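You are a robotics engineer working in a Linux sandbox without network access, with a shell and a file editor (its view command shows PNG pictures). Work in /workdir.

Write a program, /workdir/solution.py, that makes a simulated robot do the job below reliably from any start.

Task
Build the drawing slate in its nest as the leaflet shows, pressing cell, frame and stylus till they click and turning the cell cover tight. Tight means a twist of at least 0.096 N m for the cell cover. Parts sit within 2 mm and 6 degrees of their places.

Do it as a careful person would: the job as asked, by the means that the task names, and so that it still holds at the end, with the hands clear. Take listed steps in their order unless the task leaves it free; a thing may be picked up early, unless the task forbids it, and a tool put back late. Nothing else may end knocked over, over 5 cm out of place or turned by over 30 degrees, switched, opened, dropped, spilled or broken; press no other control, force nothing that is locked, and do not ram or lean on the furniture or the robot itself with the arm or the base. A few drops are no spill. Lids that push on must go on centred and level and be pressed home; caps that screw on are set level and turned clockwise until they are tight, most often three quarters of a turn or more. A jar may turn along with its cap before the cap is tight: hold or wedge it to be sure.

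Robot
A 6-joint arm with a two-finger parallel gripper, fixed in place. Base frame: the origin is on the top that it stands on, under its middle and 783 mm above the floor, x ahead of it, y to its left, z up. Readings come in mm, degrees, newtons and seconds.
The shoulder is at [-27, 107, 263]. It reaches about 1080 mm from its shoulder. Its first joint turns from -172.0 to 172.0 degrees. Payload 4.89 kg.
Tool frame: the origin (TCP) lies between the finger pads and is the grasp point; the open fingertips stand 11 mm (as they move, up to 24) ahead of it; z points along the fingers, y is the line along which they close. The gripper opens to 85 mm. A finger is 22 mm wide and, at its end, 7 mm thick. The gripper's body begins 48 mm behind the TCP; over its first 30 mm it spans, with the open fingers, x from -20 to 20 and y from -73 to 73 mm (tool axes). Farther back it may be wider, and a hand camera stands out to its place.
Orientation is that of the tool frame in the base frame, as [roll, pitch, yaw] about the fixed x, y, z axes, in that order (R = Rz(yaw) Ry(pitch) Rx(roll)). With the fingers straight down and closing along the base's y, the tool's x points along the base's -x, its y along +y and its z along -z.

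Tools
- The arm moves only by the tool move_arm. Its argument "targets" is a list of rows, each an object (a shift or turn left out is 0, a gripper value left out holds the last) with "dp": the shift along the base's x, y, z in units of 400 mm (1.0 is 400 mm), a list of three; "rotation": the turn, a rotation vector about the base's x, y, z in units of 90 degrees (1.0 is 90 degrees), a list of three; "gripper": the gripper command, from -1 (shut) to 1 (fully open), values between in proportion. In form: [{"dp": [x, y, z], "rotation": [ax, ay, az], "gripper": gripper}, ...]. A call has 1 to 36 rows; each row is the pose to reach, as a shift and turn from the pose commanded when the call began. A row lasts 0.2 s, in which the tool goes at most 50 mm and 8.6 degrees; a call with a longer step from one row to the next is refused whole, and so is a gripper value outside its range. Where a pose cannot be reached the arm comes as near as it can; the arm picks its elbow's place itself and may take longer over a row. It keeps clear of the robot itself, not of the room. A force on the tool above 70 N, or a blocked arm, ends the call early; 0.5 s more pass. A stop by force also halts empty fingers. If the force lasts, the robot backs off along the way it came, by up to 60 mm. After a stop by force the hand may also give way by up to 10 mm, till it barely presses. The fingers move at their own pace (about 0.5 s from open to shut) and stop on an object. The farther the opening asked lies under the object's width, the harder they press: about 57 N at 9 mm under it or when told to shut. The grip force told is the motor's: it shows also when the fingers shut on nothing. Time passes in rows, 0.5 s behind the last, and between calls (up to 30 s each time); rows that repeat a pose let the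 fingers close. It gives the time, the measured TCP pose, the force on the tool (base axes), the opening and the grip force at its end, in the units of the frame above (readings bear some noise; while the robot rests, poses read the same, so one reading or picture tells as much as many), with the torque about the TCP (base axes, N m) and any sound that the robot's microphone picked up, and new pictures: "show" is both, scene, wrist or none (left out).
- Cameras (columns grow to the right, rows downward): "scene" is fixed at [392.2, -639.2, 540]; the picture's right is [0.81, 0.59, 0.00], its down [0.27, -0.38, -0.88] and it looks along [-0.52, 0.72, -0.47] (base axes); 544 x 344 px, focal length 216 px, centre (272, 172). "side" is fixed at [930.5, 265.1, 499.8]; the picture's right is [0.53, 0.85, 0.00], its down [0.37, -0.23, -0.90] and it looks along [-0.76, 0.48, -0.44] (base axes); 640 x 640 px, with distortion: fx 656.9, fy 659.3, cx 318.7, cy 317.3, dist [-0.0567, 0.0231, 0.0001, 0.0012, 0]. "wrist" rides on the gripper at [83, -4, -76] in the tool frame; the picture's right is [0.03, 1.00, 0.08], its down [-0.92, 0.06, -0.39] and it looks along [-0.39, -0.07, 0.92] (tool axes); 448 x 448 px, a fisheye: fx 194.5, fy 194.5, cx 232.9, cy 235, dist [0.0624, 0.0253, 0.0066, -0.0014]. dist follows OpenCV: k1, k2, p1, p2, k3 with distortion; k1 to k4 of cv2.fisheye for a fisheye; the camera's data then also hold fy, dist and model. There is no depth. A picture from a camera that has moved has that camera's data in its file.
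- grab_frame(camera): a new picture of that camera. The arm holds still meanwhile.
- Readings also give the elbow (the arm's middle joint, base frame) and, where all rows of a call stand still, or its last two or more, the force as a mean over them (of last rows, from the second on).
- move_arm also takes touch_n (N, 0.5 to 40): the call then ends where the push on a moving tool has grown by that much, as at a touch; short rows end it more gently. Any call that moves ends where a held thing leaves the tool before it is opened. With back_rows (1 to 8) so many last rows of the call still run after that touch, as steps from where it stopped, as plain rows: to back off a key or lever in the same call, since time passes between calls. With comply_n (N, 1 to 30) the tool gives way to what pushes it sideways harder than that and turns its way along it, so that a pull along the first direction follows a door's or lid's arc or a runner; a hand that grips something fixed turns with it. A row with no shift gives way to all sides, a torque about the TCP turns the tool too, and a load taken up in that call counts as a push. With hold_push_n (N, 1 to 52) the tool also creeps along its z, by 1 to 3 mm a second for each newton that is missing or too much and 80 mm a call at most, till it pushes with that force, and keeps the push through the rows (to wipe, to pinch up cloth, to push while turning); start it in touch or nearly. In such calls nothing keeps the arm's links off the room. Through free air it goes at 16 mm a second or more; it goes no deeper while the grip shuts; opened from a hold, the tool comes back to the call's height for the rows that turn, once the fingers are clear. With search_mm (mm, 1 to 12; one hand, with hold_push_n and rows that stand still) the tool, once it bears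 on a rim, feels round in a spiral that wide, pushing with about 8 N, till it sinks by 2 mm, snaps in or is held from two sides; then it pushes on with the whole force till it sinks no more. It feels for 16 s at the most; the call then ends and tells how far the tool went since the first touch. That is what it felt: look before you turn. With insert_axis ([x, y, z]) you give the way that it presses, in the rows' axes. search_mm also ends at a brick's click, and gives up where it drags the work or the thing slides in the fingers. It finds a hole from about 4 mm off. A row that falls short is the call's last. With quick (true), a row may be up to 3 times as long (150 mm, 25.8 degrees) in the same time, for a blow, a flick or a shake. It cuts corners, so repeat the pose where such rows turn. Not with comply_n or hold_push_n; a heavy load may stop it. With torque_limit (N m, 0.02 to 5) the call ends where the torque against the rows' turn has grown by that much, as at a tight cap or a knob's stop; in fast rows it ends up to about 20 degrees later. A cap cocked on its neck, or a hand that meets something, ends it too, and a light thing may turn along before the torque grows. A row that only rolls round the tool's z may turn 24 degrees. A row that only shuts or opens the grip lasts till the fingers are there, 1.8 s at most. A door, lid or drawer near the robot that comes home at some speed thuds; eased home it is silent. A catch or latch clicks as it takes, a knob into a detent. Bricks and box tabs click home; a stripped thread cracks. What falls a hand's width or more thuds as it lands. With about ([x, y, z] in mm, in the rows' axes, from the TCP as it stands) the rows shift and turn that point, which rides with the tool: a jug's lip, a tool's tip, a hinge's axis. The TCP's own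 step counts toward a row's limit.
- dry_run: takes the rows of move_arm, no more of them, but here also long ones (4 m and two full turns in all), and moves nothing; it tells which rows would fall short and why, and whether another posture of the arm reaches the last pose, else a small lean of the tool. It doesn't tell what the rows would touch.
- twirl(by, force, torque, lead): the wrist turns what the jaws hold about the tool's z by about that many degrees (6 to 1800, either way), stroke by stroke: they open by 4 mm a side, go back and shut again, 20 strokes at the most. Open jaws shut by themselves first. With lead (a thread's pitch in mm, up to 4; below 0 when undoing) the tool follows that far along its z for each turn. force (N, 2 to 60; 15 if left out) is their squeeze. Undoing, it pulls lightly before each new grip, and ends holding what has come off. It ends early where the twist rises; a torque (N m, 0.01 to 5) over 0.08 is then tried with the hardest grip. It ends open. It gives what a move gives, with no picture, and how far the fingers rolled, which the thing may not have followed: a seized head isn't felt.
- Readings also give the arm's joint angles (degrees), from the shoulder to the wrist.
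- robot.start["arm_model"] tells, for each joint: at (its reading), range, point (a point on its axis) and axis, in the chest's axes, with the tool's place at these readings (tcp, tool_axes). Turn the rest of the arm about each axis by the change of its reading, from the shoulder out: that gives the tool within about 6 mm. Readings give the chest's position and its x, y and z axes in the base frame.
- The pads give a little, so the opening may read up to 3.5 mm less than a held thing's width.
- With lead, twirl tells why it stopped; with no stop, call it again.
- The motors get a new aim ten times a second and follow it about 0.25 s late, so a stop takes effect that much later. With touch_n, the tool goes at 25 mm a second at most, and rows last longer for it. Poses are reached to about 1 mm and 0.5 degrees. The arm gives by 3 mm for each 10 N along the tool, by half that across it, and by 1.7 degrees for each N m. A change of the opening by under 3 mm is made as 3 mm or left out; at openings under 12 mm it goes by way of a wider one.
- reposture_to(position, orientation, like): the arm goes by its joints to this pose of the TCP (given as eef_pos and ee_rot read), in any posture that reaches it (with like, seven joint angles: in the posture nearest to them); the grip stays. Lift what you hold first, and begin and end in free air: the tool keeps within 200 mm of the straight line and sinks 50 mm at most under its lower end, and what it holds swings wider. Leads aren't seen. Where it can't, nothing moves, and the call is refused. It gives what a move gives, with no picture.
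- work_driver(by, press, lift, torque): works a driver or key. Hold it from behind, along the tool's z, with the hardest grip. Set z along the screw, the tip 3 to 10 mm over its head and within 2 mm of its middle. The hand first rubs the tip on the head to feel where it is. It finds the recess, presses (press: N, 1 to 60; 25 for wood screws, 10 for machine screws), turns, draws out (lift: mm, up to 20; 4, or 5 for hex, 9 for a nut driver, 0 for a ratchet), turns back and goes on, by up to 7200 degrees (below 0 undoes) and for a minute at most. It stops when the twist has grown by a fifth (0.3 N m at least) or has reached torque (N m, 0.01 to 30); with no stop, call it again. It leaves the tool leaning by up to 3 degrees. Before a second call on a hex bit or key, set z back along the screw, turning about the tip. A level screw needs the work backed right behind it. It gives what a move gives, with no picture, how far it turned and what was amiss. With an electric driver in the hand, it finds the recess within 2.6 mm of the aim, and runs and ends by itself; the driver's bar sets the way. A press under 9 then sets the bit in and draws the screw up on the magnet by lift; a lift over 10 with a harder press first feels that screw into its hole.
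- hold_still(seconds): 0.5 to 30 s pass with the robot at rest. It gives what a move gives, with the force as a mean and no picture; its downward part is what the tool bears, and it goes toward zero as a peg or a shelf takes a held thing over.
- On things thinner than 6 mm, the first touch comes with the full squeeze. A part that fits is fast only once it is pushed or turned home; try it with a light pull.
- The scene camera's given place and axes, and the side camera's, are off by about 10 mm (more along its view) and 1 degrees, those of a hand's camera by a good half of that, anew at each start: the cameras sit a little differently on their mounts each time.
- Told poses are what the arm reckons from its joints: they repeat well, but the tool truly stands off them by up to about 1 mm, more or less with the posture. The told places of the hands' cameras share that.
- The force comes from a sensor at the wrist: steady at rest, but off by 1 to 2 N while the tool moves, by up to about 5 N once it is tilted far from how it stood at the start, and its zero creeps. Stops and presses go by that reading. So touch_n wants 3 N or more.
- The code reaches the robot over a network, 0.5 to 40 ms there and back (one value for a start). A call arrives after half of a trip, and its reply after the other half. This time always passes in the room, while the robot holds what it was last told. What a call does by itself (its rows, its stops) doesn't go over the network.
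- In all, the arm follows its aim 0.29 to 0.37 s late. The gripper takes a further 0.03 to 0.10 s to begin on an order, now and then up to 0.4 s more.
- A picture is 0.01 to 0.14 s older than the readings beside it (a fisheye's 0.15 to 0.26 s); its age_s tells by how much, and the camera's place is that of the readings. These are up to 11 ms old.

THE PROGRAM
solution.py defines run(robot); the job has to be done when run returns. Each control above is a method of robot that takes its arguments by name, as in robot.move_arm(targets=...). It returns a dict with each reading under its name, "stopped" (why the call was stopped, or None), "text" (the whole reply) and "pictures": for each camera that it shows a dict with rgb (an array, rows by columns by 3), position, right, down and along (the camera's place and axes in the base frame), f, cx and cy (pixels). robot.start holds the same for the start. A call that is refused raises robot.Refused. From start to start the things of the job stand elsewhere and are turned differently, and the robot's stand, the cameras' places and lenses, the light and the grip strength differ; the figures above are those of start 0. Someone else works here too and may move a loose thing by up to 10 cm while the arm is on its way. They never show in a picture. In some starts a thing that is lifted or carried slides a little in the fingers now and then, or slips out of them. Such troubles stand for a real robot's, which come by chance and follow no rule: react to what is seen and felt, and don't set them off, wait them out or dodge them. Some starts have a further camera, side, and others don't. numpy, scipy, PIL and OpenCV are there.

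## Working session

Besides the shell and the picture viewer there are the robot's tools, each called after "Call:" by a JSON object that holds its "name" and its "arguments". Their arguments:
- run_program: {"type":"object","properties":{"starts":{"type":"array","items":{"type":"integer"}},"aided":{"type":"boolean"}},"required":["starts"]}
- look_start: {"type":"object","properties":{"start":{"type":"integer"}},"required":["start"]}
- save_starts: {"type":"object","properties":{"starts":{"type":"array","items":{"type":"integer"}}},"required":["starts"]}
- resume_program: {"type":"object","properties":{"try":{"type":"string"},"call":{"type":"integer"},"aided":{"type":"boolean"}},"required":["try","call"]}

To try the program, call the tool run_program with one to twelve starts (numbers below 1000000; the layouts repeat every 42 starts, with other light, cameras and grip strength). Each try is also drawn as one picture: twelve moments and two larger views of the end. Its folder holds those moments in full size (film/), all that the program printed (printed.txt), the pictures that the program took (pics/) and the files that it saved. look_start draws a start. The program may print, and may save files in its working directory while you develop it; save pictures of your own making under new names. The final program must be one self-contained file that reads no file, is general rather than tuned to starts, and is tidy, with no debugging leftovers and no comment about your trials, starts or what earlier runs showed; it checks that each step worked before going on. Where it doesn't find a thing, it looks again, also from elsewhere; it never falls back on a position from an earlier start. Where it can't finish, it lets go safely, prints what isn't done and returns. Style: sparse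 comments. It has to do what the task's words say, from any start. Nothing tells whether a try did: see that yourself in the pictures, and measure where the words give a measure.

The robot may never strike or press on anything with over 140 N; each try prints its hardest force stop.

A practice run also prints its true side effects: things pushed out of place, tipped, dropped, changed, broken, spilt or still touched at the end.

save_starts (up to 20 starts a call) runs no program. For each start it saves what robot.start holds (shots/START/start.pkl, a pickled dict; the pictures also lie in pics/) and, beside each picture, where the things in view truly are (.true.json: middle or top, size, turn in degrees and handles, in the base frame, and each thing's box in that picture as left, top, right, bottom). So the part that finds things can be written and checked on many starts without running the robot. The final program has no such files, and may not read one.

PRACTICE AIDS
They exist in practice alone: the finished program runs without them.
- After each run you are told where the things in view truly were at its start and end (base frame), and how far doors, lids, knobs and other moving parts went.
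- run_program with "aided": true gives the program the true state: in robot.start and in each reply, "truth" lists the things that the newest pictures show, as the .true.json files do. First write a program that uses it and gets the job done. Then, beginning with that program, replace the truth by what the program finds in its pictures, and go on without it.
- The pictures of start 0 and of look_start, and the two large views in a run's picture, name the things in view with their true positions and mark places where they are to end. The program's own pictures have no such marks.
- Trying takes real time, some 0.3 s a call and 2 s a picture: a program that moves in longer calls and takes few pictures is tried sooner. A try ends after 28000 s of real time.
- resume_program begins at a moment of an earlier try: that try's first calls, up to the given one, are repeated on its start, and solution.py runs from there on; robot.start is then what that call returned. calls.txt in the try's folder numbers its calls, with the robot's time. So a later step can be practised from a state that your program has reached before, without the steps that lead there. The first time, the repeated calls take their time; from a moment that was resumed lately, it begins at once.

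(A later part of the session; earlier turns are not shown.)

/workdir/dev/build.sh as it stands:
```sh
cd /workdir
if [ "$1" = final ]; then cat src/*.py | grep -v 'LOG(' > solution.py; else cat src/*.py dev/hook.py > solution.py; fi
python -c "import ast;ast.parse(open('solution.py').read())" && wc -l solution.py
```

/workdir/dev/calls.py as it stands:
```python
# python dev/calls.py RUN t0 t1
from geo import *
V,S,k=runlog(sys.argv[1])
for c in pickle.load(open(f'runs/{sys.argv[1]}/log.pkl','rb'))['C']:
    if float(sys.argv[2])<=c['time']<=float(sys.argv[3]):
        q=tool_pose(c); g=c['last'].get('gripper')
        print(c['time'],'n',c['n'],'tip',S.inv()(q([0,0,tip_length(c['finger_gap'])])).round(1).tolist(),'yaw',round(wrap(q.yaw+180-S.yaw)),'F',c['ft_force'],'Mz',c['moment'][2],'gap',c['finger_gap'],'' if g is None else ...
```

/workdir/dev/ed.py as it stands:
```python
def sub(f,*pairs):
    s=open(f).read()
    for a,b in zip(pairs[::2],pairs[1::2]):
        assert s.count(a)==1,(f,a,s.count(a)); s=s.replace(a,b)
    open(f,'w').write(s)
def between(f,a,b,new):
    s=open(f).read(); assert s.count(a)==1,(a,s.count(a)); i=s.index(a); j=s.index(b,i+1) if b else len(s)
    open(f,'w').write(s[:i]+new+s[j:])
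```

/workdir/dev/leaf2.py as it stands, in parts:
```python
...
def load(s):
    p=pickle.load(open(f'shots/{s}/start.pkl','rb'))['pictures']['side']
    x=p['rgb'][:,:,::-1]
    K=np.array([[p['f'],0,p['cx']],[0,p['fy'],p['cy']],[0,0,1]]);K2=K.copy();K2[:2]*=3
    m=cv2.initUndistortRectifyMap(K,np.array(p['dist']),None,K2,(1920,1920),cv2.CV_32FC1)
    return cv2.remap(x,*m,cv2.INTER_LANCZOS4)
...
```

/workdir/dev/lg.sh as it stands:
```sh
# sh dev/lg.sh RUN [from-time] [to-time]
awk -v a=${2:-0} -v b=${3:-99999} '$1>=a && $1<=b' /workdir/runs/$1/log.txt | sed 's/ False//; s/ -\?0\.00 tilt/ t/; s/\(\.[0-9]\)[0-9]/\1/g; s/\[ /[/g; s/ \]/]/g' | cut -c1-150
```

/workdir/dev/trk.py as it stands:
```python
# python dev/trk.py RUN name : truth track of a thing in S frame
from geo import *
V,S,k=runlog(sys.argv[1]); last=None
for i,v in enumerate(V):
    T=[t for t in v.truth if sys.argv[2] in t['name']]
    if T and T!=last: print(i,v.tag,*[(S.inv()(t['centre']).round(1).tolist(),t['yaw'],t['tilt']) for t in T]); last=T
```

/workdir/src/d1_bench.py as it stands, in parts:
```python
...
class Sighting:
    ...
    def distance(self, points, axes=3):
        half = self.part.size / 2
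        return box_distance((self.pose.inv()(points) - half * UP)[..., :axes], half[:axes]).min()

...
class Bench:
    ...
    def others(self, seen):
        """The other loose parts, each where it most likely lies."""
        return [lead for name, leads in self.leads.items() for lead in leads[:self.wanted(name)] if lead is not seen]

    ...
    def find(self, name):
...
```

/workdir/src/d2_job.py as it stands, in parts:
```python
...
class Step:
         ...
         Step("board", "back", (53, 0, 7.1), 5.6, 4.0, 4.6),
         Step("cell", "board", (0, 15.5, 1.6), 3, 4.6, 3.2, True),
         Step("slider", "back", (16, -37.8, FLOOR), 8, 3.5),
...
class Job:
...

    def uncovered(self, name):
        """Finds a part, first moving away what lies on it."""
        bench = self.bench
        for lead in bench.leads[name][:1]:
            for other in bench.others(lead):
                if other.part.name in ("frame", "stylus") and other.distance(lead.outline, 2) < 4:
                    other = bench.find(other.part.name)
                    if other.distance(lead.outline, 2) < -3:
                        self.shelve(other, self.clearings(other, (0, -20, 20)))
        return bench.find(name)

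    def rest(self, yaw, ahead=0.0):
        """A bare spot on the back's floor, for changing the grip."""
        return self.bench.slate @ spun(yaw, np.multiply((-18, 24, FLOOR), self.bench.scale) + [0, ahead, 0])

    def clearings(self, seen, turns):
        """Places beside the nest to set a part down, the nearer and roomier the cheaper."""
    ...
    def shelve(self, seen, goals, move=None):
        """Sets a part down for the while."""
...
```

```bash
cd /workdir && sh dev/lg.sh 028_start3; python dev/trk.py 028_start4 leaflet
```

```text
   84 #16 inspect magnet [152.2 -142.2 4.6] -31.3 0.0 [0.9 0.8] | err [-0.2 -0.3 -0.7] t 0
   84 #16 choose 0.8 16.7 [0. 0. 24.5] lean 0.0 yaw -15.0
   93 #16 felt 0.4
   96 #17 pre [-0.0 0.0 0.4] [0.8 0.7 0.8] | err [-0.2 -0.3 -0.2] t 0
  102 #18 grip [-0.0 -0. 0.4] -0.0 20.2 | hand [-0.1 0.6 -2.8] -108 tilt 0
  107 #19 carried -0.0 | hand [-0.2 -0.1 -3.3] -108 tilt 0
  114 #19 poke 0 0 [0.2 -0.3 -3.2] [0.4, 0.5, 0.4]
  123 #21 inspect magnet [-37.7 0.2 3.3] -31.1 0.0 [0.5 0.5] | err [-0.5 0.3 0.4] t 0
  123 #21 CHECK magnet [-0.5 0.2 1.0] -31.1 0.1
  131 #21 press magnet -0.1
  133 #21 HEIGHT magnet -0.1 
  141 #23 inspect magnet [-53.1 -152.0 4.4] -31.2 0.0 [0.8 0.8] | err [-0.0 0.0 -0.5] t 0
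  141 #23 choose 1.0 16.7 [0. 0. 24.5] lean 0.0 yaw -15.0
  149 #23 felt 0.1
  152 #24 pre [-0.0 -0.0 0.1] [0.8 0.8 0.9] | err [-0.0 0.0 -0.3] t 0
  165 #25 grip [0.1 0. 0.1] -0.0 20.5 | hand [-0.3 -0.1 -2.6] -111 tilt 0
  170 #26 carried -0.0 | hand [-0.3 -0.0 -2.9] -111 tilt 1
  173 #26 poke 0 0 [-0.2 0.1 -2.9] [0.4, 0.4, 0.6]
  184 #28 inspect magnet [3.2 0.1 3.9] -31.1 0.0 [0.6 0.6] | err [-0.3 -0.5 1.] t 0
  184 #28 CHECK magnet [-0.4 0.1 1.7] -31.1 0.1
  192 #28 press magnet -0.1
  194 #28 HEIGHT magnet -0.1 
  204 #30 inspect board [-192.4 -82.9 3.7] -174.9 0.0 [0.7 0.5] | err [-0.0 0.2 -2.1] 0.1 tilt 0
  204 #30 choose 6.1 57.7 [-3.7 0. 16.3] lean 0.0 yaw 0.0
  214 #30 felt 1.7
  217 #31 pre [-0.2 0.2 1.7] [0.6 0.4 0.6] | err [-0.2 0.4 -0.3] 0.3 tilt 0
  225 #32 grip [-0.3 0. 0.1] 0.3 26.2 | hand [-3.5 0.3 -5.6] 180 tilt 0
  233 #33 carried 0.3 | hand [-3.8 0.5 -5.4] -180 tilt 0
  244 #33 poke 0 0 [0.1 -0.2 -0.4] [0.3, 0.0, 1.3]
  258 #35 inspect board [49.1 -0.4 6.1] -0.1 0.0 [0.6 0.5] | err [0.1 -0.2 -1.1] -0.0 tilt 0
  258 #35 CHECK board [-0.2 -0.4 -0.5] -0.1 0.1
  267 #35 press board -0.0
  269 #35 HEIGHT board 0.0 
  281 #37 inspect board [49.5 -0.6 6.0] -0.1 0.0 [0.6 0.5] | err [-0.3 -0.2 -1.2] -0.0 tilt 0
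  281 #37 CHECK board [0.1 -0.6 -0.6] -0.1 0.1
  287 #39 inspect cell [46.0 -145.6 4.7] -17.5 0.0 [0.8 0.7] | err [-0.4 -0.2 -0.2] t 0
  287 #39 choose 7.5 18.6 [0. 0. 23.1] lean 0.0 yaw -30.1
  295 #39 felt 0.3
  297 #40 pre [-0.0 -0.0 0.3] [0.8 0.7 0.8] | err [-0.4 -0.2 0.0] t 0
  302 #41 grip [-0.1 -0. 0.9] -0.2 20.6 | hand [0.7 0.1 -3.5] -135 tilt 0
  306 #42 carried -0.2 | hand [0.2 0.3 -3.8] -135 tilt 0
  310 #42 poke 0 0 [-0.1 -0.0 -4.7] [0.2, 0.5, 0.8]
  321 #42 poke 1.2 0 [1.1 -0.3 -4.5] [0.1, 0.6, 0.6]
  334 #44 inspect cell [49.4 14.2 9.6] 18.2 0.0 [0.8 0.9] | err [-0.0 -0.5 -0.2] t 0
  334 #44 CHECK cell [-0.0 0.3 1.5] 18.3 0.0
  341 #44 press cell 1.2
  343 #44 push 8 0.9 
  345 #44 push 14 -0.0 snap
  347 #44 HEIGHT cell 0.3 snap
  354 #46 inspect slider [-106.9 -17.8 -7.8] 11.7 0.0 [0.8 0.8] | err [0.5 0.1 -1.0] -0.1 tilt 0
  354 #46 choose 1.4 6.5 [0. 0. 33.7] lean 0.0 yaw 0.0
  359 #47 pre [0. 0.0 0.0] [0.8 0.8 0.8] | err [0.5 0.1 -0.9] -0.1 tilt 0
  377 #48 grip [-1.1 0. 1.0] 0.2 52.8 | hand [0.9 -0.5 -0.6] 0 tilt 2
  381 #49 carried -0.0 | hand [1.5 0.0 -0.7] 0 tilt 2
  396 #49 poke 0 0 [-0.8 0.0 -3.8] [-0.1, 0.5, -0.2]
  407 #49 poke 1.2 0 [1.5 0.4 -5.6] [0.1, 0.3, 0.2]
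  418 #49 poke 0 0 [-0.2 -0.1 -1.1] [-0.2, 0.8, 0.5]
  429 #51 inspect slider [15.7 -34.8 1.4] 0.7 0.0 [0.8 0.6] | err [0.3 -0.0 -0.9] -0.1 tilt 0
  429 #51 CHECK slider [0.8 0.3 -0.8] 0.7 0.1
  438 #53 inspect key [190.4 -145.6 -1.0] 58.0 0.0 [0.8 0.6] | err [-0.8 -0.5 0.1] t 0
  438 #53 choose 12.8 13.0 [-0. -1.0 27.1] lean 6.0 yaw -45.1
  442 #54 pre [-0.0 0.0 0.1] [0.8 0.7 0.7] | err [-0.8 -0.5 0.2] t 0
  451 #55 grip [-0.2 -0. -0.1] -0.3 20.0 | hand [2.7 -0.2 -2.8] 99 tilt 0
  457 #56 carried -0.3 | hand [2.6 0.0 -3.] 99 tilt 0
  461 #56 poke 0 0 [0.0 0.0 -0.7] [0.0, 0.8, 0.6]
  472 #58 inspect key [49.5 -17.9 7.6] 58.2 0.0 [0.7 0.8] | err [-0.4 -0.0 -0.9] t 0
  472 #58 CHECK key [0.0 -0.3 -0.4] 58.4 0.0
  479 #60 inspect screen [-307.3 -80.3 4.8] -17.9 0.3 [0.9 0.8] | err [0.3 0.0 -1.2] 0.2 tilt 0
  479 #60 choose 2.2 54.0 [0. 0. 18.3] lean 0.0 yaw 0.0
  482 #61 pre [-0.0 -0.0 -0.0] [0.9 0.8 0.9] | err [0.2 0.0 -1.3] 0.1 tilt 0
  496 #62 grip [-0.2 -0. 0.1] -0.0 20.7 | hand [0.5 0.2 -5.1] 0 tilt 0
  501 #63 carried -0.0 | hand [0.4 0.1 -5.2] 0 tilt 0
  512 #63 poke 0 0 [-0.4 -0.3 0.3] [0.5, 1.1, 1.0]
  521 #65 inspect screen [-16.2 -0.5 7.4] 0.0 0.8 [0.9 0.9] | err [0.2 -0.1 -0.9] 0.2 tilt 0
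  521 #65 CHECK screen [0.5 -0.5 -0.8] 0.0 0.7
  528 #65 press screen -0.0
  530 #65 HEIGHT screen -0.0 
  538 #67 inspect frame [-265.8 34.2 5.6] -102.3 0.6 [0.8 0.7] | err [-0.3 -0.4 -0.0] -0.2 tilt 0
  538 #67 choose 4.0 19.4 [-5.5 32.9 25.8] lean 0.0 yaw 0.0
  542 #68 pre [-0.0 0.0 0.1] [0.8 0.7 0.6] | err [-0.3 -0.4 0.0] -0.1 tilt 0
  560 #69 grip [-0.8 -0. 0.4] -0.2 20.7 | hand [-4.1 -33.2 -4.8] -180 tilt 0
  566 #70 carried -0.2 | hand [-4.6 -33.8 -5.4] -180 tilt 1
  574 #70 poke 0 0 [-0.0 0.2 -2.2] [0.3, 1.1, 1.2]
  584 #72 inspect frame [-0.5 -0.5 10.8] 0.3 0.3 [0.7 0.7] | err [-0.3 0.0 0.7] 0.4 tilt 0
  584 #72 CHECK frame [-0.5 -0.5 2.0] 0.3 0.3
  591 #72 press frame 1.3
  593 #72 push 8 1.2 
  595 #72 push 14 0.9 
  596 #72 push 20 -0.1 snap
  598 #72 HEIGHT frame 0.2 snap
  606 #74 inspect frame [-0.1 0.0 9.4] 0.0 0.9 [0.7 0.7] | err [-0.3 -0.2 0.3] 0.1 tilt 0
  606 #74 CHECK frame [-0.1 0.0 0.6] 0.0 1.0
  613 #76 inspect cover [130.6 -197.8 -6.9] -1.2 0.0 [0.7 0.6] | err [-0.0 -0.1 -0.2] t 0
  613 #76 choose 0.3 26.2 [0. 0. 24.8] lean 0.0 yaw -45.0
  618 #77 pre [0.0 -0.1 -0.3] [0.7 0.7 0.7] | err [-0. -0.2 -0.6] t 0
  632 #78 grip [0.2 0. -0.2] 0.2 17.6 | hand [-0.1 0.1 -5.8] 45 tilt 0
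  638 #79 carried 0.2 | hand [-0.0 0.1 -5.7] 45 tilt 0
  644 #79 poke 0 0 [0. 0.2 -1.6] [0.3, 0.9, 0.2]
  656 #81 inspect cover [49.2 14.6 14.5] 5.3 0.0 [0.7 0.7] | err [-0.4 -0.3 -1.5] t 0
  656 #81 CHECK cover [0.0 0.1 1.3] 5.3 0.0
  672 #81 stroke 33 0.0 4.3 0.5 [0.6, 1.2, 0.5] -0.2 0.0
  680 #81 turned 96.1 7.2 0.2  
  704 #81 stroke 31 0.0 23.2 -0.8 [0.5, 1.3, 0.5] -0.3 -0.1
  712 #81 turned 90.0 6.9 0.1  
  725 #81 stroke 31 0.0 4.3 0.5 [0.0, 1.3, 0.7] -0.2 0.0
  732 #81 turned 90.0 6.0 0.0  
  746 #81 stroke 31 0.0 23.2 -0.8 [-0.1, 1.1, 0.2] -0.2 -0.2
  753 #81 turned 90.1 5.2 -0.1  
  768 #81 stroke 31 0.0 4.3 0.5 [0.3, 1.3, 0.7] -0.3 -0.2
  773 #81 twist 1.4
  774 #81 twist 1.2
  775 #81 twist 1.6
  776 #81 twist 1.7
  778 #81 twist 1.7
  779 #81 twist 4.6
  779 #81 turned 38.0 5.9 4.4  stopped in row 12: the torque grew by the amount asked; the
  790 #81 press cover -0.1
  792 #81 HEIGHT cover -0.1 
  798 #83 inspect stylus [-148.9 -184.1 -7.5] 30.7 0.2 [0.9 0.8] | err [-0.4 0.0 -0.0] -0.1 tilt 0
  798 #83 choose 5.2 7.4 [0. 0. 25.1] lean 0.0 yaw 0.0
  803 #84 pre [-0.0 0.1 0.2] [0.9 0.8 0.8] | err [-0.4 0.1 0.1] -0.1 tilt 0
  807 #84 touched 4.7
  807 #84 TROUBLE stylus something is in the way beside the stylus
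  816 #86 inspect stylus [-148.7 -183.8 -7.4] 30.5 0.8 [0.9 0.8] | err [-0.4 0.4 0.1] -0.3 tilt 0
  816 #86 choose 5.5 7.4 [11.1 0. 25.1] lean 0.0 yaw 0.0
  821 #87 pre [-0.0 -0.0 -0.0] [0.9 0.7 0.8] | err [-0.4 0.3 0.1] -0.3 tilt 0
  838 #88 grip [0.5 0. 0.0] -0.1 19.2 | hand [10.4 0.6 -3.0] -180 tilt 3
  842 #89 carried -0.1 | hand [11.2 0.2 -3.7] 180 tilt 3
  858 #89 poke 0 0 [0.8 0.1 0.2] [0.9, 1.2, 1.0]
  868 #91 inspect stylus [-17.6 33.4 15.3] -0.1 0.6 [0.9 0.8] | err [0.5 0.2 -1.1] 0.0 tilt 8
  868 #91 CHECK stylus [-0.6 -0.0 -0.5] -0.1 0.6
  876 #91 press stylus -0.0
  878 #91 HEIGHT stylus -0.0 snap
1  ([309.8, 9.9, 121.1], 1.0, 0)
```

```bash
cd /workdir && for s in 4 5 6; do echo == $s; sh dev/lg.sh 028_start$s | grep -E "TROUBLE|HEIGHT|twist|turned|CHECK cell|CHECK cover|CHECK sty"; done
```

```text
== 4
  138 #21 HEIGHT magnet -0.0 
  201 #29 HEIGHT magnet -0.1 
  285 #36 HEIGHT board -0.2 
  355 #45 CHECK cell [0.2 -0.1 1.2] 61.8 0.0
  371 #45 HEIGHT cell -0.0 snap
  532 #66 HEIGHT screen 0.0 
  605 #73 HEIGHT frame 0.0 snap
  662 #82 CHECK cover [0.4 -0.0 2.2] 119.5 0.0
  687 #82 turned 113.8 7.0 0.4  
  713 #82 turned 89.5 6.2 0.3  
  739 #82 turned 89.6 6.3 0.3  
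  765 #82 turned 90.1 6.0 0.6  
  784 #82 twist 1.2
  785 #82 twist 1.5
  786 #82 twist 1.8
  788 #82 twist 1.9
  788 #82 turned 44.2 6.8 1.8  stopped in row 15: the torque grew by the amount asked; the
  801 #82 HEIGHT cover -0.1 
  852 #89 CHECK stylus [0.3 0.8 -0.0] -0.0 0.0
  861 #89 HEIGHT stylus -0.2 snap
== 5
  135 #21 HEIGHT magnet 0.1 
  198 #28 HEIGHT magnet 0.1 
  276 #35 HEIGHT board -0.1 
  382 #44 CHECK cell [0.5 -0.2 1.6] -45.1 0.0
  400 #44 HEIGHT cell 0.1 snap
  434 #48 TROUBLE slider stopped in row 12: the held thing left the tool; the commanded pose is now the measured one
  602 #76 HEIGHT screen 0.2 
  680 #83 HEIGHT frame 0.2 snap
  740 #92 CHECK cover [-0.1 -0.8 1.5] -60.1 0.0
  766 #92 turned 131.9 7.8 0.4  
  792 #92 turned 89.8 6.4 0.4  
  817 #92 turned 89.8 7.2 0.4  
  836 #92 twist 1.5
  838 #92 twist 1.8
  839 #92 twist 2.0
  839 #92 turned 44.5 6.3 2.0  stopped in row 16: the torque grew by the amount asked; the
  856 #92 HEIGHT cover -0.2 
  914 #99 CHECK stylus [-0.8 0.8 -0.4] -0.3 0.2
  927 #99 HEIGHT stylus -0.1 snap
== 6
  136 #21 HEIGHT magnet 0.0 
  193 #28 HEIGHT magnet -0.0 
  259 #35 HEIGHT board -0.2 
  323 #44 CHECK cell [-0.2 0.2 1.7] -24.3 0.0
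  334 #44 HEIGHT cell -0.1 snap
  475 #65 HEIGHT screen 0.1 
  546 #72 HEIGHT frame 0.3 snap
  603 #81 CHECK cover [0.3 -0.1 1.5] 90.8 0.0
  634 #81 turned 107.5 7.4 0.2  
  656 #81 turned 92.5 6.3 0.2  
  688 #81 turned 89.6 6.2 0.3  
  707 #81 twist 1.3
  708 #81 twist 1.6
  710 #81 twist 1.7
  711 #81 twist 2.0
  711 #81 turned 50.4 5.9 2.2  stopped in row 17: the torque grew by the amount asked; the
  724 #81 HEIGHT cover -0.3 
  774 #88 CHECK stylus [0.1 -0.1 -0.1] 0.0 0.3
  785 #88 HEIGHT stylus -0.1 snap
```

```bash
cd /workdir && sh dev/lg.sh 028_start5 285 540; python dev/calls.py 028_start5 425 440; python dev/calls.py 028_start3 803 808; python dev/calls.py 028_start3 772 781
```

```text
  289 #37 inspect board [53.9 0.1 6.5] 0.0 0.0 [0.5 0.5] | err [0.1 0.2 -0.7] 0.2 tilt 0
  289 #37 CHECK board [0.5 0.1 -0.5] 0.0 0.1
  298 #39 inspect cell [34.3 -139.6 5.7] -26.5 0.0 [0.9 0.6] | err [-0.7 0.5 -0.4] t 0
  298 #39 choose 7.1 20.1 [0. 0. 22.9] lean 0.0 yaw -29.9
  306 #39 felt 0.5
  308 #40 pre [0.3 -0.3 0.5] [0.5 0.7 0.8] | err [-0.4 0.2 0.1] t 0
  319 #41 grip [0.2 0. 0.7] -0.1 19.4 | hand [-0.1 -0.3 -3.5] 166 tilt 0
  323 #42 carried -0.1 | hand [-0.9 0.3 -3.5] 166 tilt 0
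  326 #42 poke 0 0 [0.0 -0.1 -4.9] [-0.1, -0.4, 0.6]
  330 #42 poke 1.2 0 [1.4 0.1 -5.0] [-0.9, 0.3, 1.6]
  336 #42 poke -1.2 0 [-1.3 -0.0 -4.9] [-0.8, -1.2, 0.8]
  342 #42 poke 0 1.1 [-0.2 0.8 -4.9] [-1.0, -0.6, 1.0]
  350 #42 poke 0 -1.1 [-0.1 -1.0 -4.8] [-0.7, -0.1, 0.6]
  361 #42 poke 2.5 0 [3.1 -0.1 -4.6] [-0.6, -0.2, 0.8]
  365 #42 poke -2.5 0 [-2.4 0.2 -4.8] [-1.1, -0.3, 0.4]
  368 #42 poke 0 0 [-0.5 -0.2 -5.0] [-0.6, -0.2, 0.9]
  382 #44 inspect cell [54.4 15.5 10.3] -45.1 0.0 [0.8 0.7] | err [-0.1 0.3 0.3] t 0
  382 #44 CHECK cell [0.5 -0.2 1.6] -45.1 0.0
  394 #44 press cell 1.2
  396 #44 push 8 0.8 
  398 #44 push 14 -0.4 snap
  400 #44 HEIGHT cell 0.1 snap
  408 #46 inspect slider [-94.9 -142.2 -1.1] -90.4 0.0 [0.8 0.6] | err [0.6 -0.3 -0.5] 0.7 tilt 0
  408 #46 choose 1.9 7.0 [0. 0. 34.4] lean 0.0 yaw 0.0
  414 #47 pre [-0.0 0.0 -0.0] [0.8 0.6 0.7] | err [0.6 -0.3 -0.6] 0.5 tilt 0
  430 #48 grip [-0.2 -0. 0.2] 0.1 16.7 | hand [0.7 -0.4 0.6] 0 tilt 2
  434 #48 TROUBLE slider stopped in row 12: the held thing left the tool; the commanded pose is now the measured one
  443 #51 inspect slider [-30.4 -80.1 -8.0] -37.2 0.0 [0.8 0.8] | err [-0.6 0.1 -0.2] -1.1 tilt 0
  443 #51 choose 4.4 7.0 [0. 0. 34.4] lean 0.0 yaw 0.0
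  448 #52 pre [0.0 -0.0 0.1] [0.7 0.8 0.7] | err [-0.5 0.0 -0.1] -0.9 tilt 0
  455 #53 grip [0.1 -0. 0.7] 0.1 17.5 | hand [-0.5 -0.4 0.5] 0 tilt 1
  459 #54 carried 0.1 | hand [-0.7 0.3 0.5] 0 tilt 1
  469 #54 poke 0 0 [-0.2 0.0 -1.2] [-0.9, 0.0, 1.1]
  480 #56 inspect slider [16.3 -37.7 3.1] 0.6 0.0 [0.8 0.6] | err [0.0 0.0 -0.0] 0.7 tilt 0
  480 #56 CHECK slider [0.2 0.3 0.6] 0.6 0.1
  485 #58 inspect frame [-198.0 14.5 2.4] 48.9 5.0 [0.7 0.5] | err [-0.4 0.4 0.2] 0.0 tilt 5
  485 #58 choose 22.1 21.0 [-6.0 -35.6 25.9] lean 0.0 yaw 28.9
  490 #59 pre [0.0 -0.0 -0.1] [0.7 0.5 0.5] | err [-0.3 0.4 0.1] 0.1 tilt 5
  498 #60 grip [-0.0 0. 0.3] -0.1 18.8 | hand [-6.1 36.1 -5.0] 180 tilt 5
  505 #61 shelved [-0.0 -0.1 -1.6] | hand [-6.0 36.4 -5.1] 180 tilt 0
  519 #64 inspect key [83.5 -195.8 -7.8] -83.2 0.0 [0.8 0.6] | err [0.0 -0.2 -0.3] t 0
  519 #64 choose 2.6 14.1 [0. 0. 26.9] lean 0.0 yaw -44.9
  523 #65 pre [0.1 -0. -0.3] [0.6 0.7 0.8] | err [0.2 -0.2 -0.6] t 0
  529 #66 grip [-0.0 0. 0.2] -0.1 19.5 | hand [-0.0 0.1 -4.7] -27 tilt 0
  533 #67 carried -0.1 | hand [-0.5 -0.4 -4.8] -27 tilt 0
425.7 n 5 tip [-95.4, -142.3, 21.1] yaw -90 F [-1.2, -0.3, 0.3] Mz 0.0 gap 15.1 15.1 0.0   
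428.1 n 9 tip [-95.2, -142.4, 8.7] yaw -90 F [0.5, -0.5, 0.5] Mz 0.0 gap 15.1  0.1 {'touch_n': 3.5}  
429.6 n 3 tip [-95.2, -142.4, 8.7] yaw -90 F [0.2, -0.4, 0.3] Mz 0.0 gap 7.2 3.1 16.7   
431.3 n 5 tip [-95.6, -142.3, 21.0] yaw -90 F [-0.6, -0.7, -0.3] Mz -0.01 gap 7.2  17.4   
434.1 n 17 tip [-7.6, -59.8, 35.7] yaw -19 F [0.2, -0.7, -0.8] Mz 0.0 gap 2.9  0.0  stopped in row 12: the held thing left the tool; the command 
435.5 n 3 tip [-7.6, -59.7, 35.5] yaw -19 F [0.2, -0.7, -1.0] Mz 0.0 gap 9.5 8.9 0.0   
436.3 n 1 tip [-7.6, -59.7, 35.5] yaw -19 F [0.1, -0.8, -1.0] Mz 0.0 gap 9.5  0.0   
438.9 n 7 tip [58.8, -108.7, 37.8] yaw -38 F [-0.1, -0.4, -0.2] Mz 0.0 gap 85.1 85.0 0.2   
803.1 n 16 tip [-149.1, -184.4, 10.2] yaw 31 F [0.1, 1.1, 0.4] Mz -0.03 gap 23.2 23.5 0.2   
804.8 n 5 tip [-149.0, -184.3, 4.9] yaw 31 F [0.5, 1.5, 0.2] Mz -0.02 gap 15.1 15.5 0.0   
806.7 n 8 tip [-148.7, -184.3, -1.9] yaw 31 F [0.6, 0.9, 0.1] Mz -0.03 gap 15.1  0.0 {'touch_n': 3.5} stopped in row 7: the force on the tool changed by as much a 
772.7 n 3 tip [49.5, 14.4, 19.2] yaw -25 F [-0.2, 0.5, 0.4] Mz 0.12 gap 4.9  50.5   
773.9 n 3 tip [49.4, 14.4, 19.2] yaw -28 F [0.1, 1.3, 0.2] Mz 0.1 gap 4.9  50.6   
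775.1 n 3 tip [49.4, 14.4, 19.2] yaw -31 F [-0.2, 1.1, 0.2] Mz 0.14 gap 4.9  50.8   
776.3 n 3 tip [49.4, 14.4, 19.2] yaw -34 F [0.4, 1.1, 0.3] Mz 0.15 gap 4.9  50.3   
777.5 n 3 tip [49.4, 14.4, 19.2] yaw -37 F [0.5, 1.5, 0.1] Mz 0.15 gap 4.9  50.7   
778.7 n 3 tip [49.4, 14.4, 19.2] yaw -39 F [0.2, 1.2, 0.6] Mz 0.44 gap 4.9  50.8   
779.8 n 2 tip [49.4, 14.5, 19.5] yaw -39 F [-0.2, 1.3, 0.3] Mz 0.17 gap 4.9  50.5   
```

```bash
cd /workdir && python -c "
import pickle
d=pickle.load(open('shots/3/start.pkl','rb')); print(list(d)); print(d['text'][:600])"; cat dev/geo.py dev/ed.py; ls runs/028_start5; cat runs/028_start5/printed.txt | head -30
```

```text
['stopped', 'text', 'time', 'eef_pos', 'ee_rot', 'ft_force', 'moment', 'finger_gap', 'grasp_force', 'joint angles', 'elbow', 'chest position', 'chest axes', 'pictures', 'arm_model']
time: 0.0
eef_pos: [583.0, -112.0, 259.2]
ee_rot: [-180.0, 0.0, 180.0]
ft_force: [0.0, 0.0, 0.0]
moment: [0.0, 0.0, 0.0]
finger_gap: 85.3
grasp_force: 0.1
joint angles: [-26.6, 9.5, 0.0, 108.0, 117.5, 90.0, -26.6]
elbow: [125.9, -25.0, 682.1]
chest position: [-0.1, -0.0, 263.2]
chest axes: [[1.0, 0.0, 0.0], [0.0, 1.0, 0.0], [0.0, 0.0, 1.0]]
import sys; sys.path.insert(0,'/workdir/dev')
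from lib import *
class NS(dict):
    __getattr__=dict.__getitem__
_ob=oblong
def rect(l,w,l0,w0,r=0): return _ob(l0,w0,r)*[l/l0,w/w0]
def circ(d,d0): return circle(d0)*d/d0
def prism(o,z0,z1,full=False,**k):
    s=loft(o,(0,2),sharp=True,**{'tone':(1,1,1),**k}); s=s.only(lambda x,y,z:(z>1.9)|full); e=s.edges.copy(); e[:,0,2]=z0+e[:,0,2]/2*(z1-z0)
    sol=[(n,np.where(n[:,2]>.9,z1,np.where(n[:,2]<-.9,-z0,d))) for n,d in s.solids]
    return Shape(e,s.traits,sol)
def pfit(views,model,P,reaches=(4,3,2,1.5),inside=None):
    names=list(P); x0=np.array([P[n][0] for n in names],float)
    b=lambda x: model(NS(zip(names,x0+x)))
    x,q=fit(views,b,[P[n][1] for n in names],inside,reaches)
    r=NS(zip(names,x0+x)); print(' '.join(f'{n}={r[n]:.2f}' for n in names if P[n][1]),'q',q.round(2))
    return r,b(x)
def over(v,shape,P,size,n=500,up=None,r=.8):
    z=Zoom(v,P,size,n,up); seen,o=shape.shown(v.pose.p)
    return z.dots(shape.edges[seen&o,0],(0,0,255),r).dots(shape.edges[seen&~o,0],(0,255,255),r).im
def backmodel(p):
    k=1.005
    s=prism(rect(p.L,p.W,150,92,7),0,p.H,solid=False,tone=(-.3,0,1))
    s+=prism(rect(p.L-2*p.t,p.W-2*p.t,146,88,5),p.fl,p.H,hole=True)
    for x in (p.m1,p.m2):
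        s+=(prism(circ(p.od,23),p.fl,p.rh,solid=False)+prism(circ(p.id,20),p.fl,p.rh,hole=True)).at([x,p.my,0])
    for x in (p.r1,p.r2): s+=prism(rect(p.rw,56,2,56),p.fl,p.ribh).at([x,0,0])
    for sx in (-1,1):
        for sy in (-1,1):
            s+=prism(rect(9,p.bt,9,2),p.fl,p.bh).at([p.sx+sx*(p.bx-4),sy*(p.by+p.bt/2),0])
            s+=prism(rect(p.bt,9,2,9),p.fl,p.bh).at([p.sx+sx*(p.bx+p.bt/2),sy*(p.by-4),0])
    for x in (p.p1,p.p2): s+=(prism(circ(p.pd,6),p.fl,p.ph)+prism(circ(p.pd2,3),p.ph,p.ph2)).at([x,p.py,0])
    for y in (p.s1,p.s2): s+=prism(rect(p.sl,p.sw,14,2),p.fl,p.sh).at([p.sxx,y,0])
    s+=(prism(rect(p.kl+2*p.kt,p.kw+2*p.kt,18,11),p.fl,p.kh,solid=False)+prism(rect(p.kl,p.kw,16,9),p.fl,p.kh,hole=True)).at([p.kx,p.ky,0])
    return s.at([p.x,p.y,p.z],turn([p.a,p.b,0])@turn([0,0,p.yaw]),k)
def fake(s):
    p,R,k,cp,cR=pickle.load(open('/workdir/dev/leaf.pkl','rb'))[s]; S=Pose(p,R); tl=(Pose(cp,cR)@Pose(R=turn([-28,0,0]))).inv()
    class Rb: start=pickle.load(open(f'/workdir/shots/{s}/start.pkl','rb'))
    arm=Arm(Rb); arm.room=lambda p: box_distance(tl(p) - [230, 2, 160], [230, 5, 165]); arm.corner=S.inv()(cp)
    return arm,S,k
def sub(f,*pairs):
    s=open(f).read()
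    for a,b in zip(pairs[::2],pairs[1::2]):
        assert s.count(a)==1,(f,a,s.count(a)); s=s.replace(a,b)
    open(f,'w').write(s)
def between(f,a,b,new):
    s=open(f).read(); assert s.count(a)==1,(a,s.count(a)); i=s.index(a); j=s.index(b,i+1) if b else len(s)
    open(f,'w').write(s[:i]+new+s[j:])
calls.txt
film
film.png
log.pkl
log.txt
pics
printed.txt
solution.py
troubles 1
```

View /workdir/runs/028_start5/film.png

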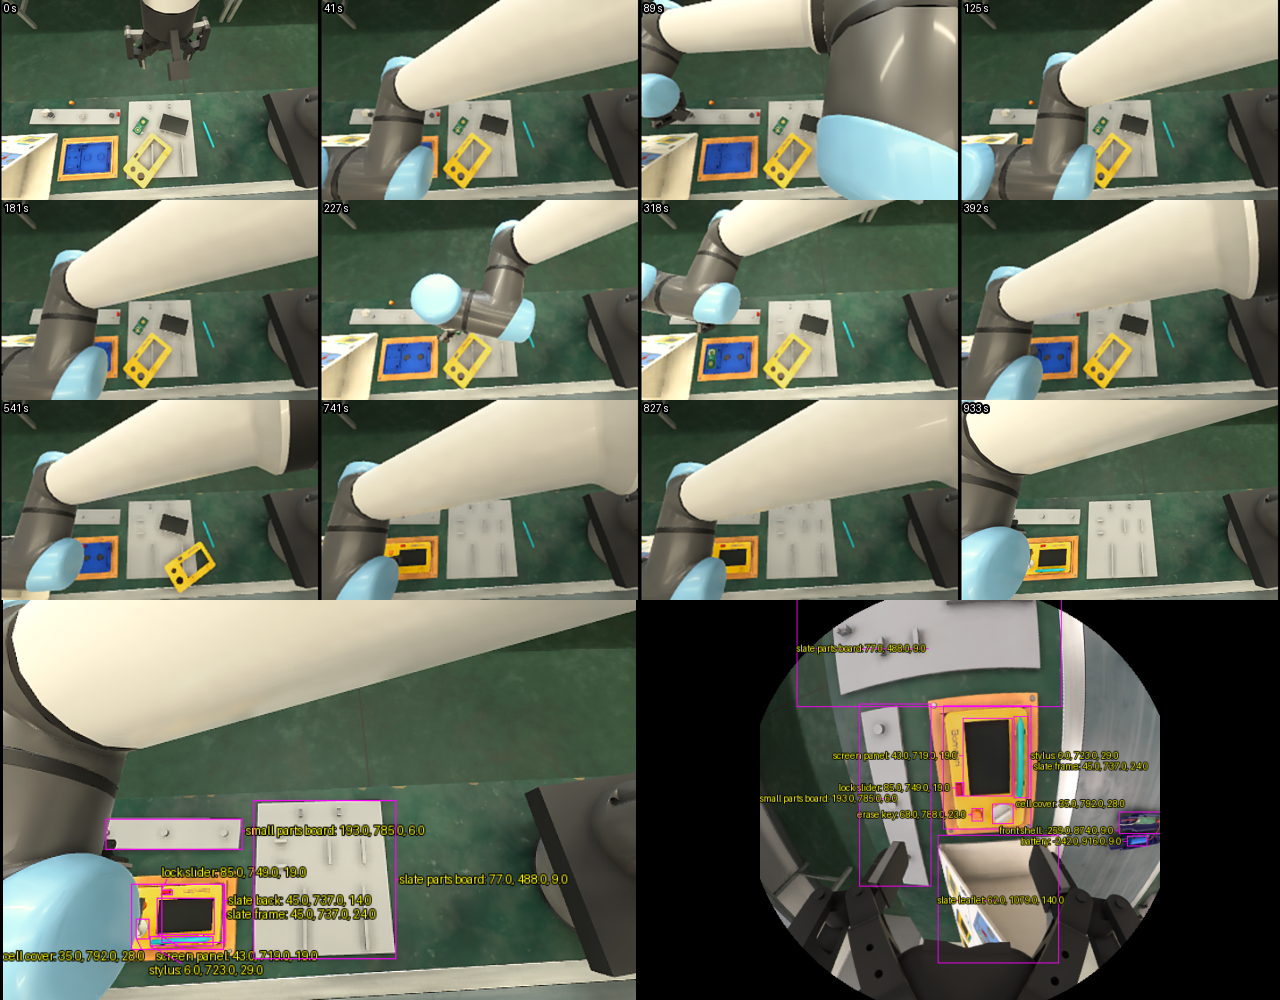

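```bash
cd /workdir && cat > dev/e.py <<'EOF'
from ed import *
f='src/d2_job.py'
between(f,'    def uncovered(self, name):','    def rest(','''    def uncovered(self, name):
        """Finds a part, first moving away what lies on it."""
        bench = self.bench
        seen = bench.find(name)
        for other in bench.others(seen):
            if other.part.name in ("frame", "stylus") and other.distance(seen.outline, 2) < 4:
                other = bench.find(other.part.name)
                if other.distance(seen.outline, 2) < -3:
                    self.shelve(other, self.clearings(other, (0, -20, 20)))
                    return bench.find(name)
        return seen

''')
sub(f,'Step("cell", "board", (0, 15.5, 1.6), 3, 4.6, 3.2, True)','Step("cell", "board", (0, 15.5, 1.6), 3, 5.6, 3.2, True)')
EOF
python dev/e.py && sh dev/build.sh
```

```text
1469 solution.py
```

Call:
{"name": "run_program", "arguments": {"starts": [16,2,20,17], "aided": true}}

```text
start 16: the program ran to its end; ended at 1249 s after 661 calls; force stops 0; side effects: none; picture: runs/029_start16/film.png
truly, at the start (base frame, mm): round magnet middle [145.0, 920.0, 13.0], turned 73.0 degrees; round magnet middle [140.0, 813.0, 13.0], turned -79.0 degrees; slate circuit board middle [70.0, 593.0, 14.0], turned -117.0 degrees; erase key middle [76.0, 684.0, 4.0], turned 89.0 degrees; lock slider middle [114.0, 666.0, 6.0], turned -116.0 degrees; screen panel middle [68.0, 477.0, 14.0], turned -84.0 degrees; coin cell middle [137.0, 705.0, 12.0], turned -85.0 degrees; slate frame middle [-98.0, 457.0, 12.0], turned 124.0 degrees; cell cover middle [197.0, 835.0, 4.0], turned 166.0 degrees; stylus middle [0.0, 636.0, 8.0], turned 65.0 degrees; slate parts board middle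 [31.0, 523.0, 7.0], turned 86.0 degrees; slate back middle [-3.0, 783.0, 13.0], turned 88.0 degrees; small parts board middle [141.0, 835.0, 4.0], turned 88.0 degrees
truly, at the end (base frame, mm): round magnet middle [-2.0, 788.0, 11.0], turned 71.0 degrees; round magnet middle [-4.0, 741.0, 11.0], turned -79.0 degrees; slate circuit board middle [-1.0, 839.0, 15.0], turned 89.0 degrees; erase key middle [17.0, 839.0, 21.0], turned -13.0 degrees; lock slider middle [37.0, 799.0, 17.0], turned -91.0 degrees; screen panel middle [-3.0, 765.0, 17.0], turned -91.0 degrees; coin cell middle [-18.0, 840.0, 17.0], turned -92.0 degrees; slate frame middle [-2.0, 784.0, 22.0], turned 89.0 degrees; cell cover middle [-17.0, 840.0, 27.0], turned -144.0 degrees; stylus middle [-41.0, 766.0, 28.0], turned 89.0 degrees; slate back middle [-2.0, 784.0, 13.0], turned 89.0 degrees; small parts board middle [141.0, 835.0, 4.0], turned 89.0 degrees; slate parts board middle [31.0, 523.0, 7.0], turned 86.0 degrees; slate leaflet middle [-15.0, 1115.0, 129.0], turned 88.0 degrees; front shell middle [-315.0, 897.0, 8.0], turned 81.0 degrees; battery middle [-302.0, 940.0, 7.0], turned -97.0 degrees
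troubles 8

start 2: the program ran to its end; ended at 627 s after 327 calls; force stops 0; side effects: none; picture: runs/029_start2/film.png
truly, at the start (base frame, mm): round magnet middle [469.0, -509.0, 15.0], turned 115.0 degrees; round magnet middle [624.0, -648.0, 15.0], turned -49.0 degrees; slate circuit board middle [432.0, -404.0, 15.0], turned 132.0 degrees; erase key middle [613.0, -310.0, 5.0], turned 75.0 degrees; lock slider middle [640.0, -601.0, 2.0], turned 142.0 degrees; screen panel middle [353.0, -319.0, 15.0], turned 128.0 degrees; coin cell middle [549.0, -578.0, 14.0], turned 155.0 degrees; slate frame middle [476.0, -217.0, 17.0], turned -92.0 degrees; cell cover middle [603.0, -701.0, 5.0], turned -35.0 degrees; stylus middle [256.0, -386.0, 2.0], turned 150.0 degrees; slate parts board middle [409.0, -332.0, 8.0], turned -46.0 degrees
truly, at the end (base frame, mm): round magnet middle [585.0, -423.0, 12.0], turned 147.0 degrees; round magnet middle [619.0, -452.0, 12.0], turned -147.0 degrees; slate circuit board middle [657.0, -485.0, 16.0], turned -41.0 degrees; erase key middle [613.0, -310.0, 5.0], turned 75.0 degrees; lock slider middle [640.0, -601.0, 2.0], turned 142.0 degrees; screen panel middle [353.0, -319.0, 15.0], turned 128.0 degrees; coin cell middle [668.0, -473.0, 17.0], turned 155.0 degrees; slate frame middle [476.0, -217.0, 17.0], turned -92.0 degrees; cell cover middle [603.0, -701.0, 5.0], turned -35.0 degrees; stylus middle [256.0, -386.0, 2.0], turned 150.0 degrees; slate back middle [616.0, -450.0, 13.0], turned -40.0 degrees; slate parts board middle [409.0, -332.0, 8.0], turned -46.0 degrees; small parts board middle [566.0, -594.0, 5.0], turned -40.0 degrees; battery middle [656.0, -125.0, 8.0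], turned 144.0 degrees; toy handle number two middle [662.0, -116.0, 4.0], turned 144.0 degrees; front shell middle [626.0, -90.0, 8.0], turned -38.0 degrees
Stopped: the slider would not go in: something is in the way beside the slider. Not done: slider, key, screen, frame, cover, stylus.
troubles 10

start 20: the program ran to its end; ended at 984 s after 580 calls; force stops 0; side effects: none; picture: runs/029_start20/film.png
truly, at the start (base frame, mm): round magnet middle [928.0, 195.0, 9.0], turned -133.0 degrees; round magnet middle [850.0, 126.0, 9.0], turned 27.0 degrees; slate circuit board middle [642.0, 36.0, 10.0], turned 21.0 degrees; erase key middle [727.0, 105.0, 1.0], turned -66.0 degrees; lock slider middle [643.0, 169.0, -2.0], turned 134.0 degrees; screen panel middle [560.0, -42.0, 10.0], turned -136.0 degrees; coin cell middle [777.0, 44.0, 9.0], turned -124.0 degrees; slate frame middle [614.0, 61.0, 14.0], turned 120.0 degrees; cell cover middle [802.0, 42.0, 7.0], turned 159.0 degrees; stylus middle [582.0, -111.0, 4.0], turned 12.0 degrees
truly, at the end (base frame, mm): round magnet middle [737.0, 228.0, 7.0], turned -94.0 degrees; round magnet middle [705.0, 199.0, 7.0], turned 71.0 degrees; slate circuit board middle [771.0, 258.0, 11.0], turned 42.0 degrees; erase key middle [783.0, 245.0, 17.0], turned -54.0 degrees; lock slider middle [769.0, 207.0, 13.0], turned 42.0 degrees; screen panel middle [720.0, 213.0, 13.0], turned -138.0 degrees; coin cell middle [761.0, 270.0, 12.0], turned -124.0 degrees; slate frame middle [734.0, 225.0, 18.0], turned 42.0 degrees; cell cover middle [762.0, 270.0, 22.0], turned 51.0 degrees; stylus middle [697.0, 239.0, 23.0], turned 42.0 degrees; slate back middle [734.0, 225.0, 9.0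], turned 42.0 degrees; small parts board middle [870.0, 140.0, 1.0], turned 45.0 degrees; slate parts board middle [573.0, 12.0, 3.0], turned 41.0 degrees; slate leaflet middle [972.0, 464.0, 120.0], turned 41.0 degrees; battery middle [642.0, 550.0, 4.0], turned -143.0 degrees; front shell middle [601.0, 530.0, 5.0], turned 35.0 degrees
troubles 4

start 17: the program ran to its end; ended at 1251 s after 653 calls; force stops 0; side effects: none; picture: runs/029_start17/film.png
truly, at the start (base frame, mm): round magnet middle [872.0, -218.0, 9.0], turned -39.0 degrees; round magnet middle [982.0, -231.0, 9.0], turned -12.0 degrees; slate circuit board middle [629.0, -80.0, 8.0], turned -4.0 degrees; erase key middle [853.0, -161.0, -1.0], turned -112.0 degrees; lock slider middle [875.0, 37.0, 1.0], turned -176.0 degrees; screen panel middle [513.0, -81.0, 8.0], turned -31.0 degrees; coin cell middle [775.0, -210.0, 8.0], turned 158.0 degrees; slate frame middle [587.0, 44.0, 7.0], turned -90.0 degrees; cell cover middle [1042.0, -223.0, 5.0], turned 139.0 degrees; stylus middle [449.0, 0.0, 2.0], turned -163.0 degrees; slate parts board middle [562.0, -46.0, 1.0], turned -3.0 degrees; slate back middle [842.0, -49.0, 7.0], turned -6.0 degrees; small parts board middle [903.0, -219.0, -1.0], turned -5.0 degrees
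truly, at the end (base frame, mm): round magnet middle [803.0, -45.0, 5.0], turned 53.0 degrees; round magnet middle [846.0, -50.0, 5.0], turned 25.0 degrees; slate circuit board middle [894.0, -55.0, 9.0], turned -6.0 degrees; erase key middle [893.0, -73.0, 15.0], turned -25.0 degrees; lock slider middle [855.0, -88.0, 11.0], turned 174.0 degrees; screen panel middle [825.0, -47.0, 11.0], turned -6.0 degrees; coin cell middle [896.0, -39.0, 10.0], turned 174.0 degrees; slate frame middle [842.0, -49.0, 16.0], turned -6.0 degrees; cell cover middle [896.0, -39.0, 20.0], turned 134.0 degrees; stylus middle [828.0, -12.0, 21.0], turned -6.0 degrees; slate back middle [842.0, -49.0, 7.0], turned -6.0 degrees; small parts board middle [903.0, -219.0, -1.0], turned -5.0 degrees; slate leaflet middle [1170.0, -73.0, 128.0], turned -6.0 degrees; slate parts board middle [562.0, -46.0, 1.0], turned -3.0 degrees; front shell middle [978.0, 254.0, 3.0], turned -13.0 degrees; battery middle [1020.0, 238.0, 2.0], turned 169.0 degrees
troubles 1
```

```bash
cd /workdir && for s in 16 2 20 17; do echo == $s; sh dev/lg.sh 029_start$s | grep -E "TROUBLE|votes|shelved|touched"; done
```

```text
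== 16
  239 #31 touched 2.0
  239 #31 TROUBLE board something is in the way beside the board
  277 #35 TROUBLE board stopped in row 4: the held thing left the tool; the commanded pose is now the measured one
  361 #42 TROUBLE board the board is not down on its seat
  395 #46 TROUBLE board the board is not down on its seat
  432 #50 TROUBLE board the board is not down on its seat
  470 #54 TROUBLE board the board is not down on its seat
  510 #58 TROUBLE board the board is not down on its seat
  550 #62 TROUBLE board the board is not down on its seat
  730 #84 votes [0.6 0.4] | err [0.1 -0.0 0.6] -89.1 tilt 90
  753 #87 shelved [-0.5 0.1 0.4] | hand [-0.3 0.4 -4.2] -90 tilt 90
  787 #100 votes [-0.8 -0.6 -0.6 -0.6 -0.6 -0.6 -0.7 -0.7 -0.6 -0.6 -0.8] | err [-0.4 0.1 -1.6] 89.6 tilt 90
  817 #103 shelved [0.2 0.1 1.4] | hand [-2.3 -0.1 -0.1] -82 tilt 0
  942 #120 touched 1.8
== 2
  361 #47 votes [0.9 2.2] | err [-0.1 -0.4 -0.0] -0.5 tilt 90
  371 #48 touched 4.6
  371 #48 TROUBLE slider something is in the way beside the slider
  385 #50 votes [0.4 2.3] | err [0.1 -0.3 -0.6] -0.7 tilt 90
  399 #51 touched 4.7
  399 #51 TROUBLE slider something is in the way beside the slider
  412 #53 votes [0.4 3.5] | err [0.0 -0.4 -0.2] -0.9 tilt 90
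  421 #54 touched 4.6
  421 #54 TROUBLE slider something is in the way beside the slider
  434 #56 votes [0.4 2.3] | err [0.0 -0.4 -0.4] -1.3 tilt 90
  449 #57 touched 4.6
  449 #57 TROUBLE slider something is in the way beside the slider
  463 #59 votes [0.5 3.4] | err [0.1 -0.4 -0.2] -0.6 tilt 90
  477 #60 touched 4.4
  477 #60 TROUBLE slider something is in the way beside the slider
  490 #62 votes [0.6 2.4] | err [0.1 -0.3 -0.9] -1.1 tilt 90
  506 #63 touched 4.8
  506 #63 TROUBLE slider something is in the way beside the slider
  520 #65 votes [0.6 4.1] | err [0.1 -0.3 -0.6] -0.8 tilt 90
  534 #66 touched 4.8
  534 #66 TROUBLE slider something is in the way beside the slider
  547 #68 votes [0.6 1.9] | err [0.0 -0.4 -0.4] -0.4 tilt 90
  568 #69 touched 4.7
  568 #69 TROUBLE slider something is in the way beside the slider
  582 #71 votes [0.7 2.2] | err [0.1 -0.4 -0.7] -1.2 tilt 90
  591 #72 touched 5.1
  591 #72 TROUBLE slider something is in the way beside the slider
  604 #74 votes [0.4 3.2] | err [0.1 -0.6 -0.7] -1.0 tilt 90
  616 #75 touched 5.0
  616 #75 TROUBLE slider something is in the way beside the slider
== 20
  235 #36 shelved [-0.1 -0.2 -6.4] | hand [5.7 34.0 -4.8] 0 tilt 1
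  375 #54 votes [-0.3 -0.7] | err [0.5 0.0 0.4] 0.9 tilt 90
  398 #57 shelved [0.2 0.1 0.4] | hand [-3.5 0.5 -1.6] -90 tilt 90
  436 #70 votes [-0.0 0.1 0.4 0.2 0.2 0.5 0.3 0.4 0.0 0.2 0.5] | err [0.9 0.7 -0.6] -179.1 tilt 90
  472 #73 shelved [-0.0 0.0 0.4] | hand [-5.8 0.5 1.6] 90 tilt 1
  690 #106 touched 4.0
  690 #106 TROUBLE cover something is in the way beside the cover
  711 #109 touched 4.5
  711 #109 TROUBLE cover something is in the way beside the cover
  725 #112 TROUBLE cover the cover is no longer there
  743 #115 touched 12.1
  743 #115 TROUBLE cover something is in the way beside the cover
  941 #126 touched -0.0
== 17
  163 #24 TROUBLE magnet the magnet is no longer there
  403 #77 shelved [0.7 0.4 0.2] | hand [4.0 -0.6 -5.2] -145 tilt 42
```

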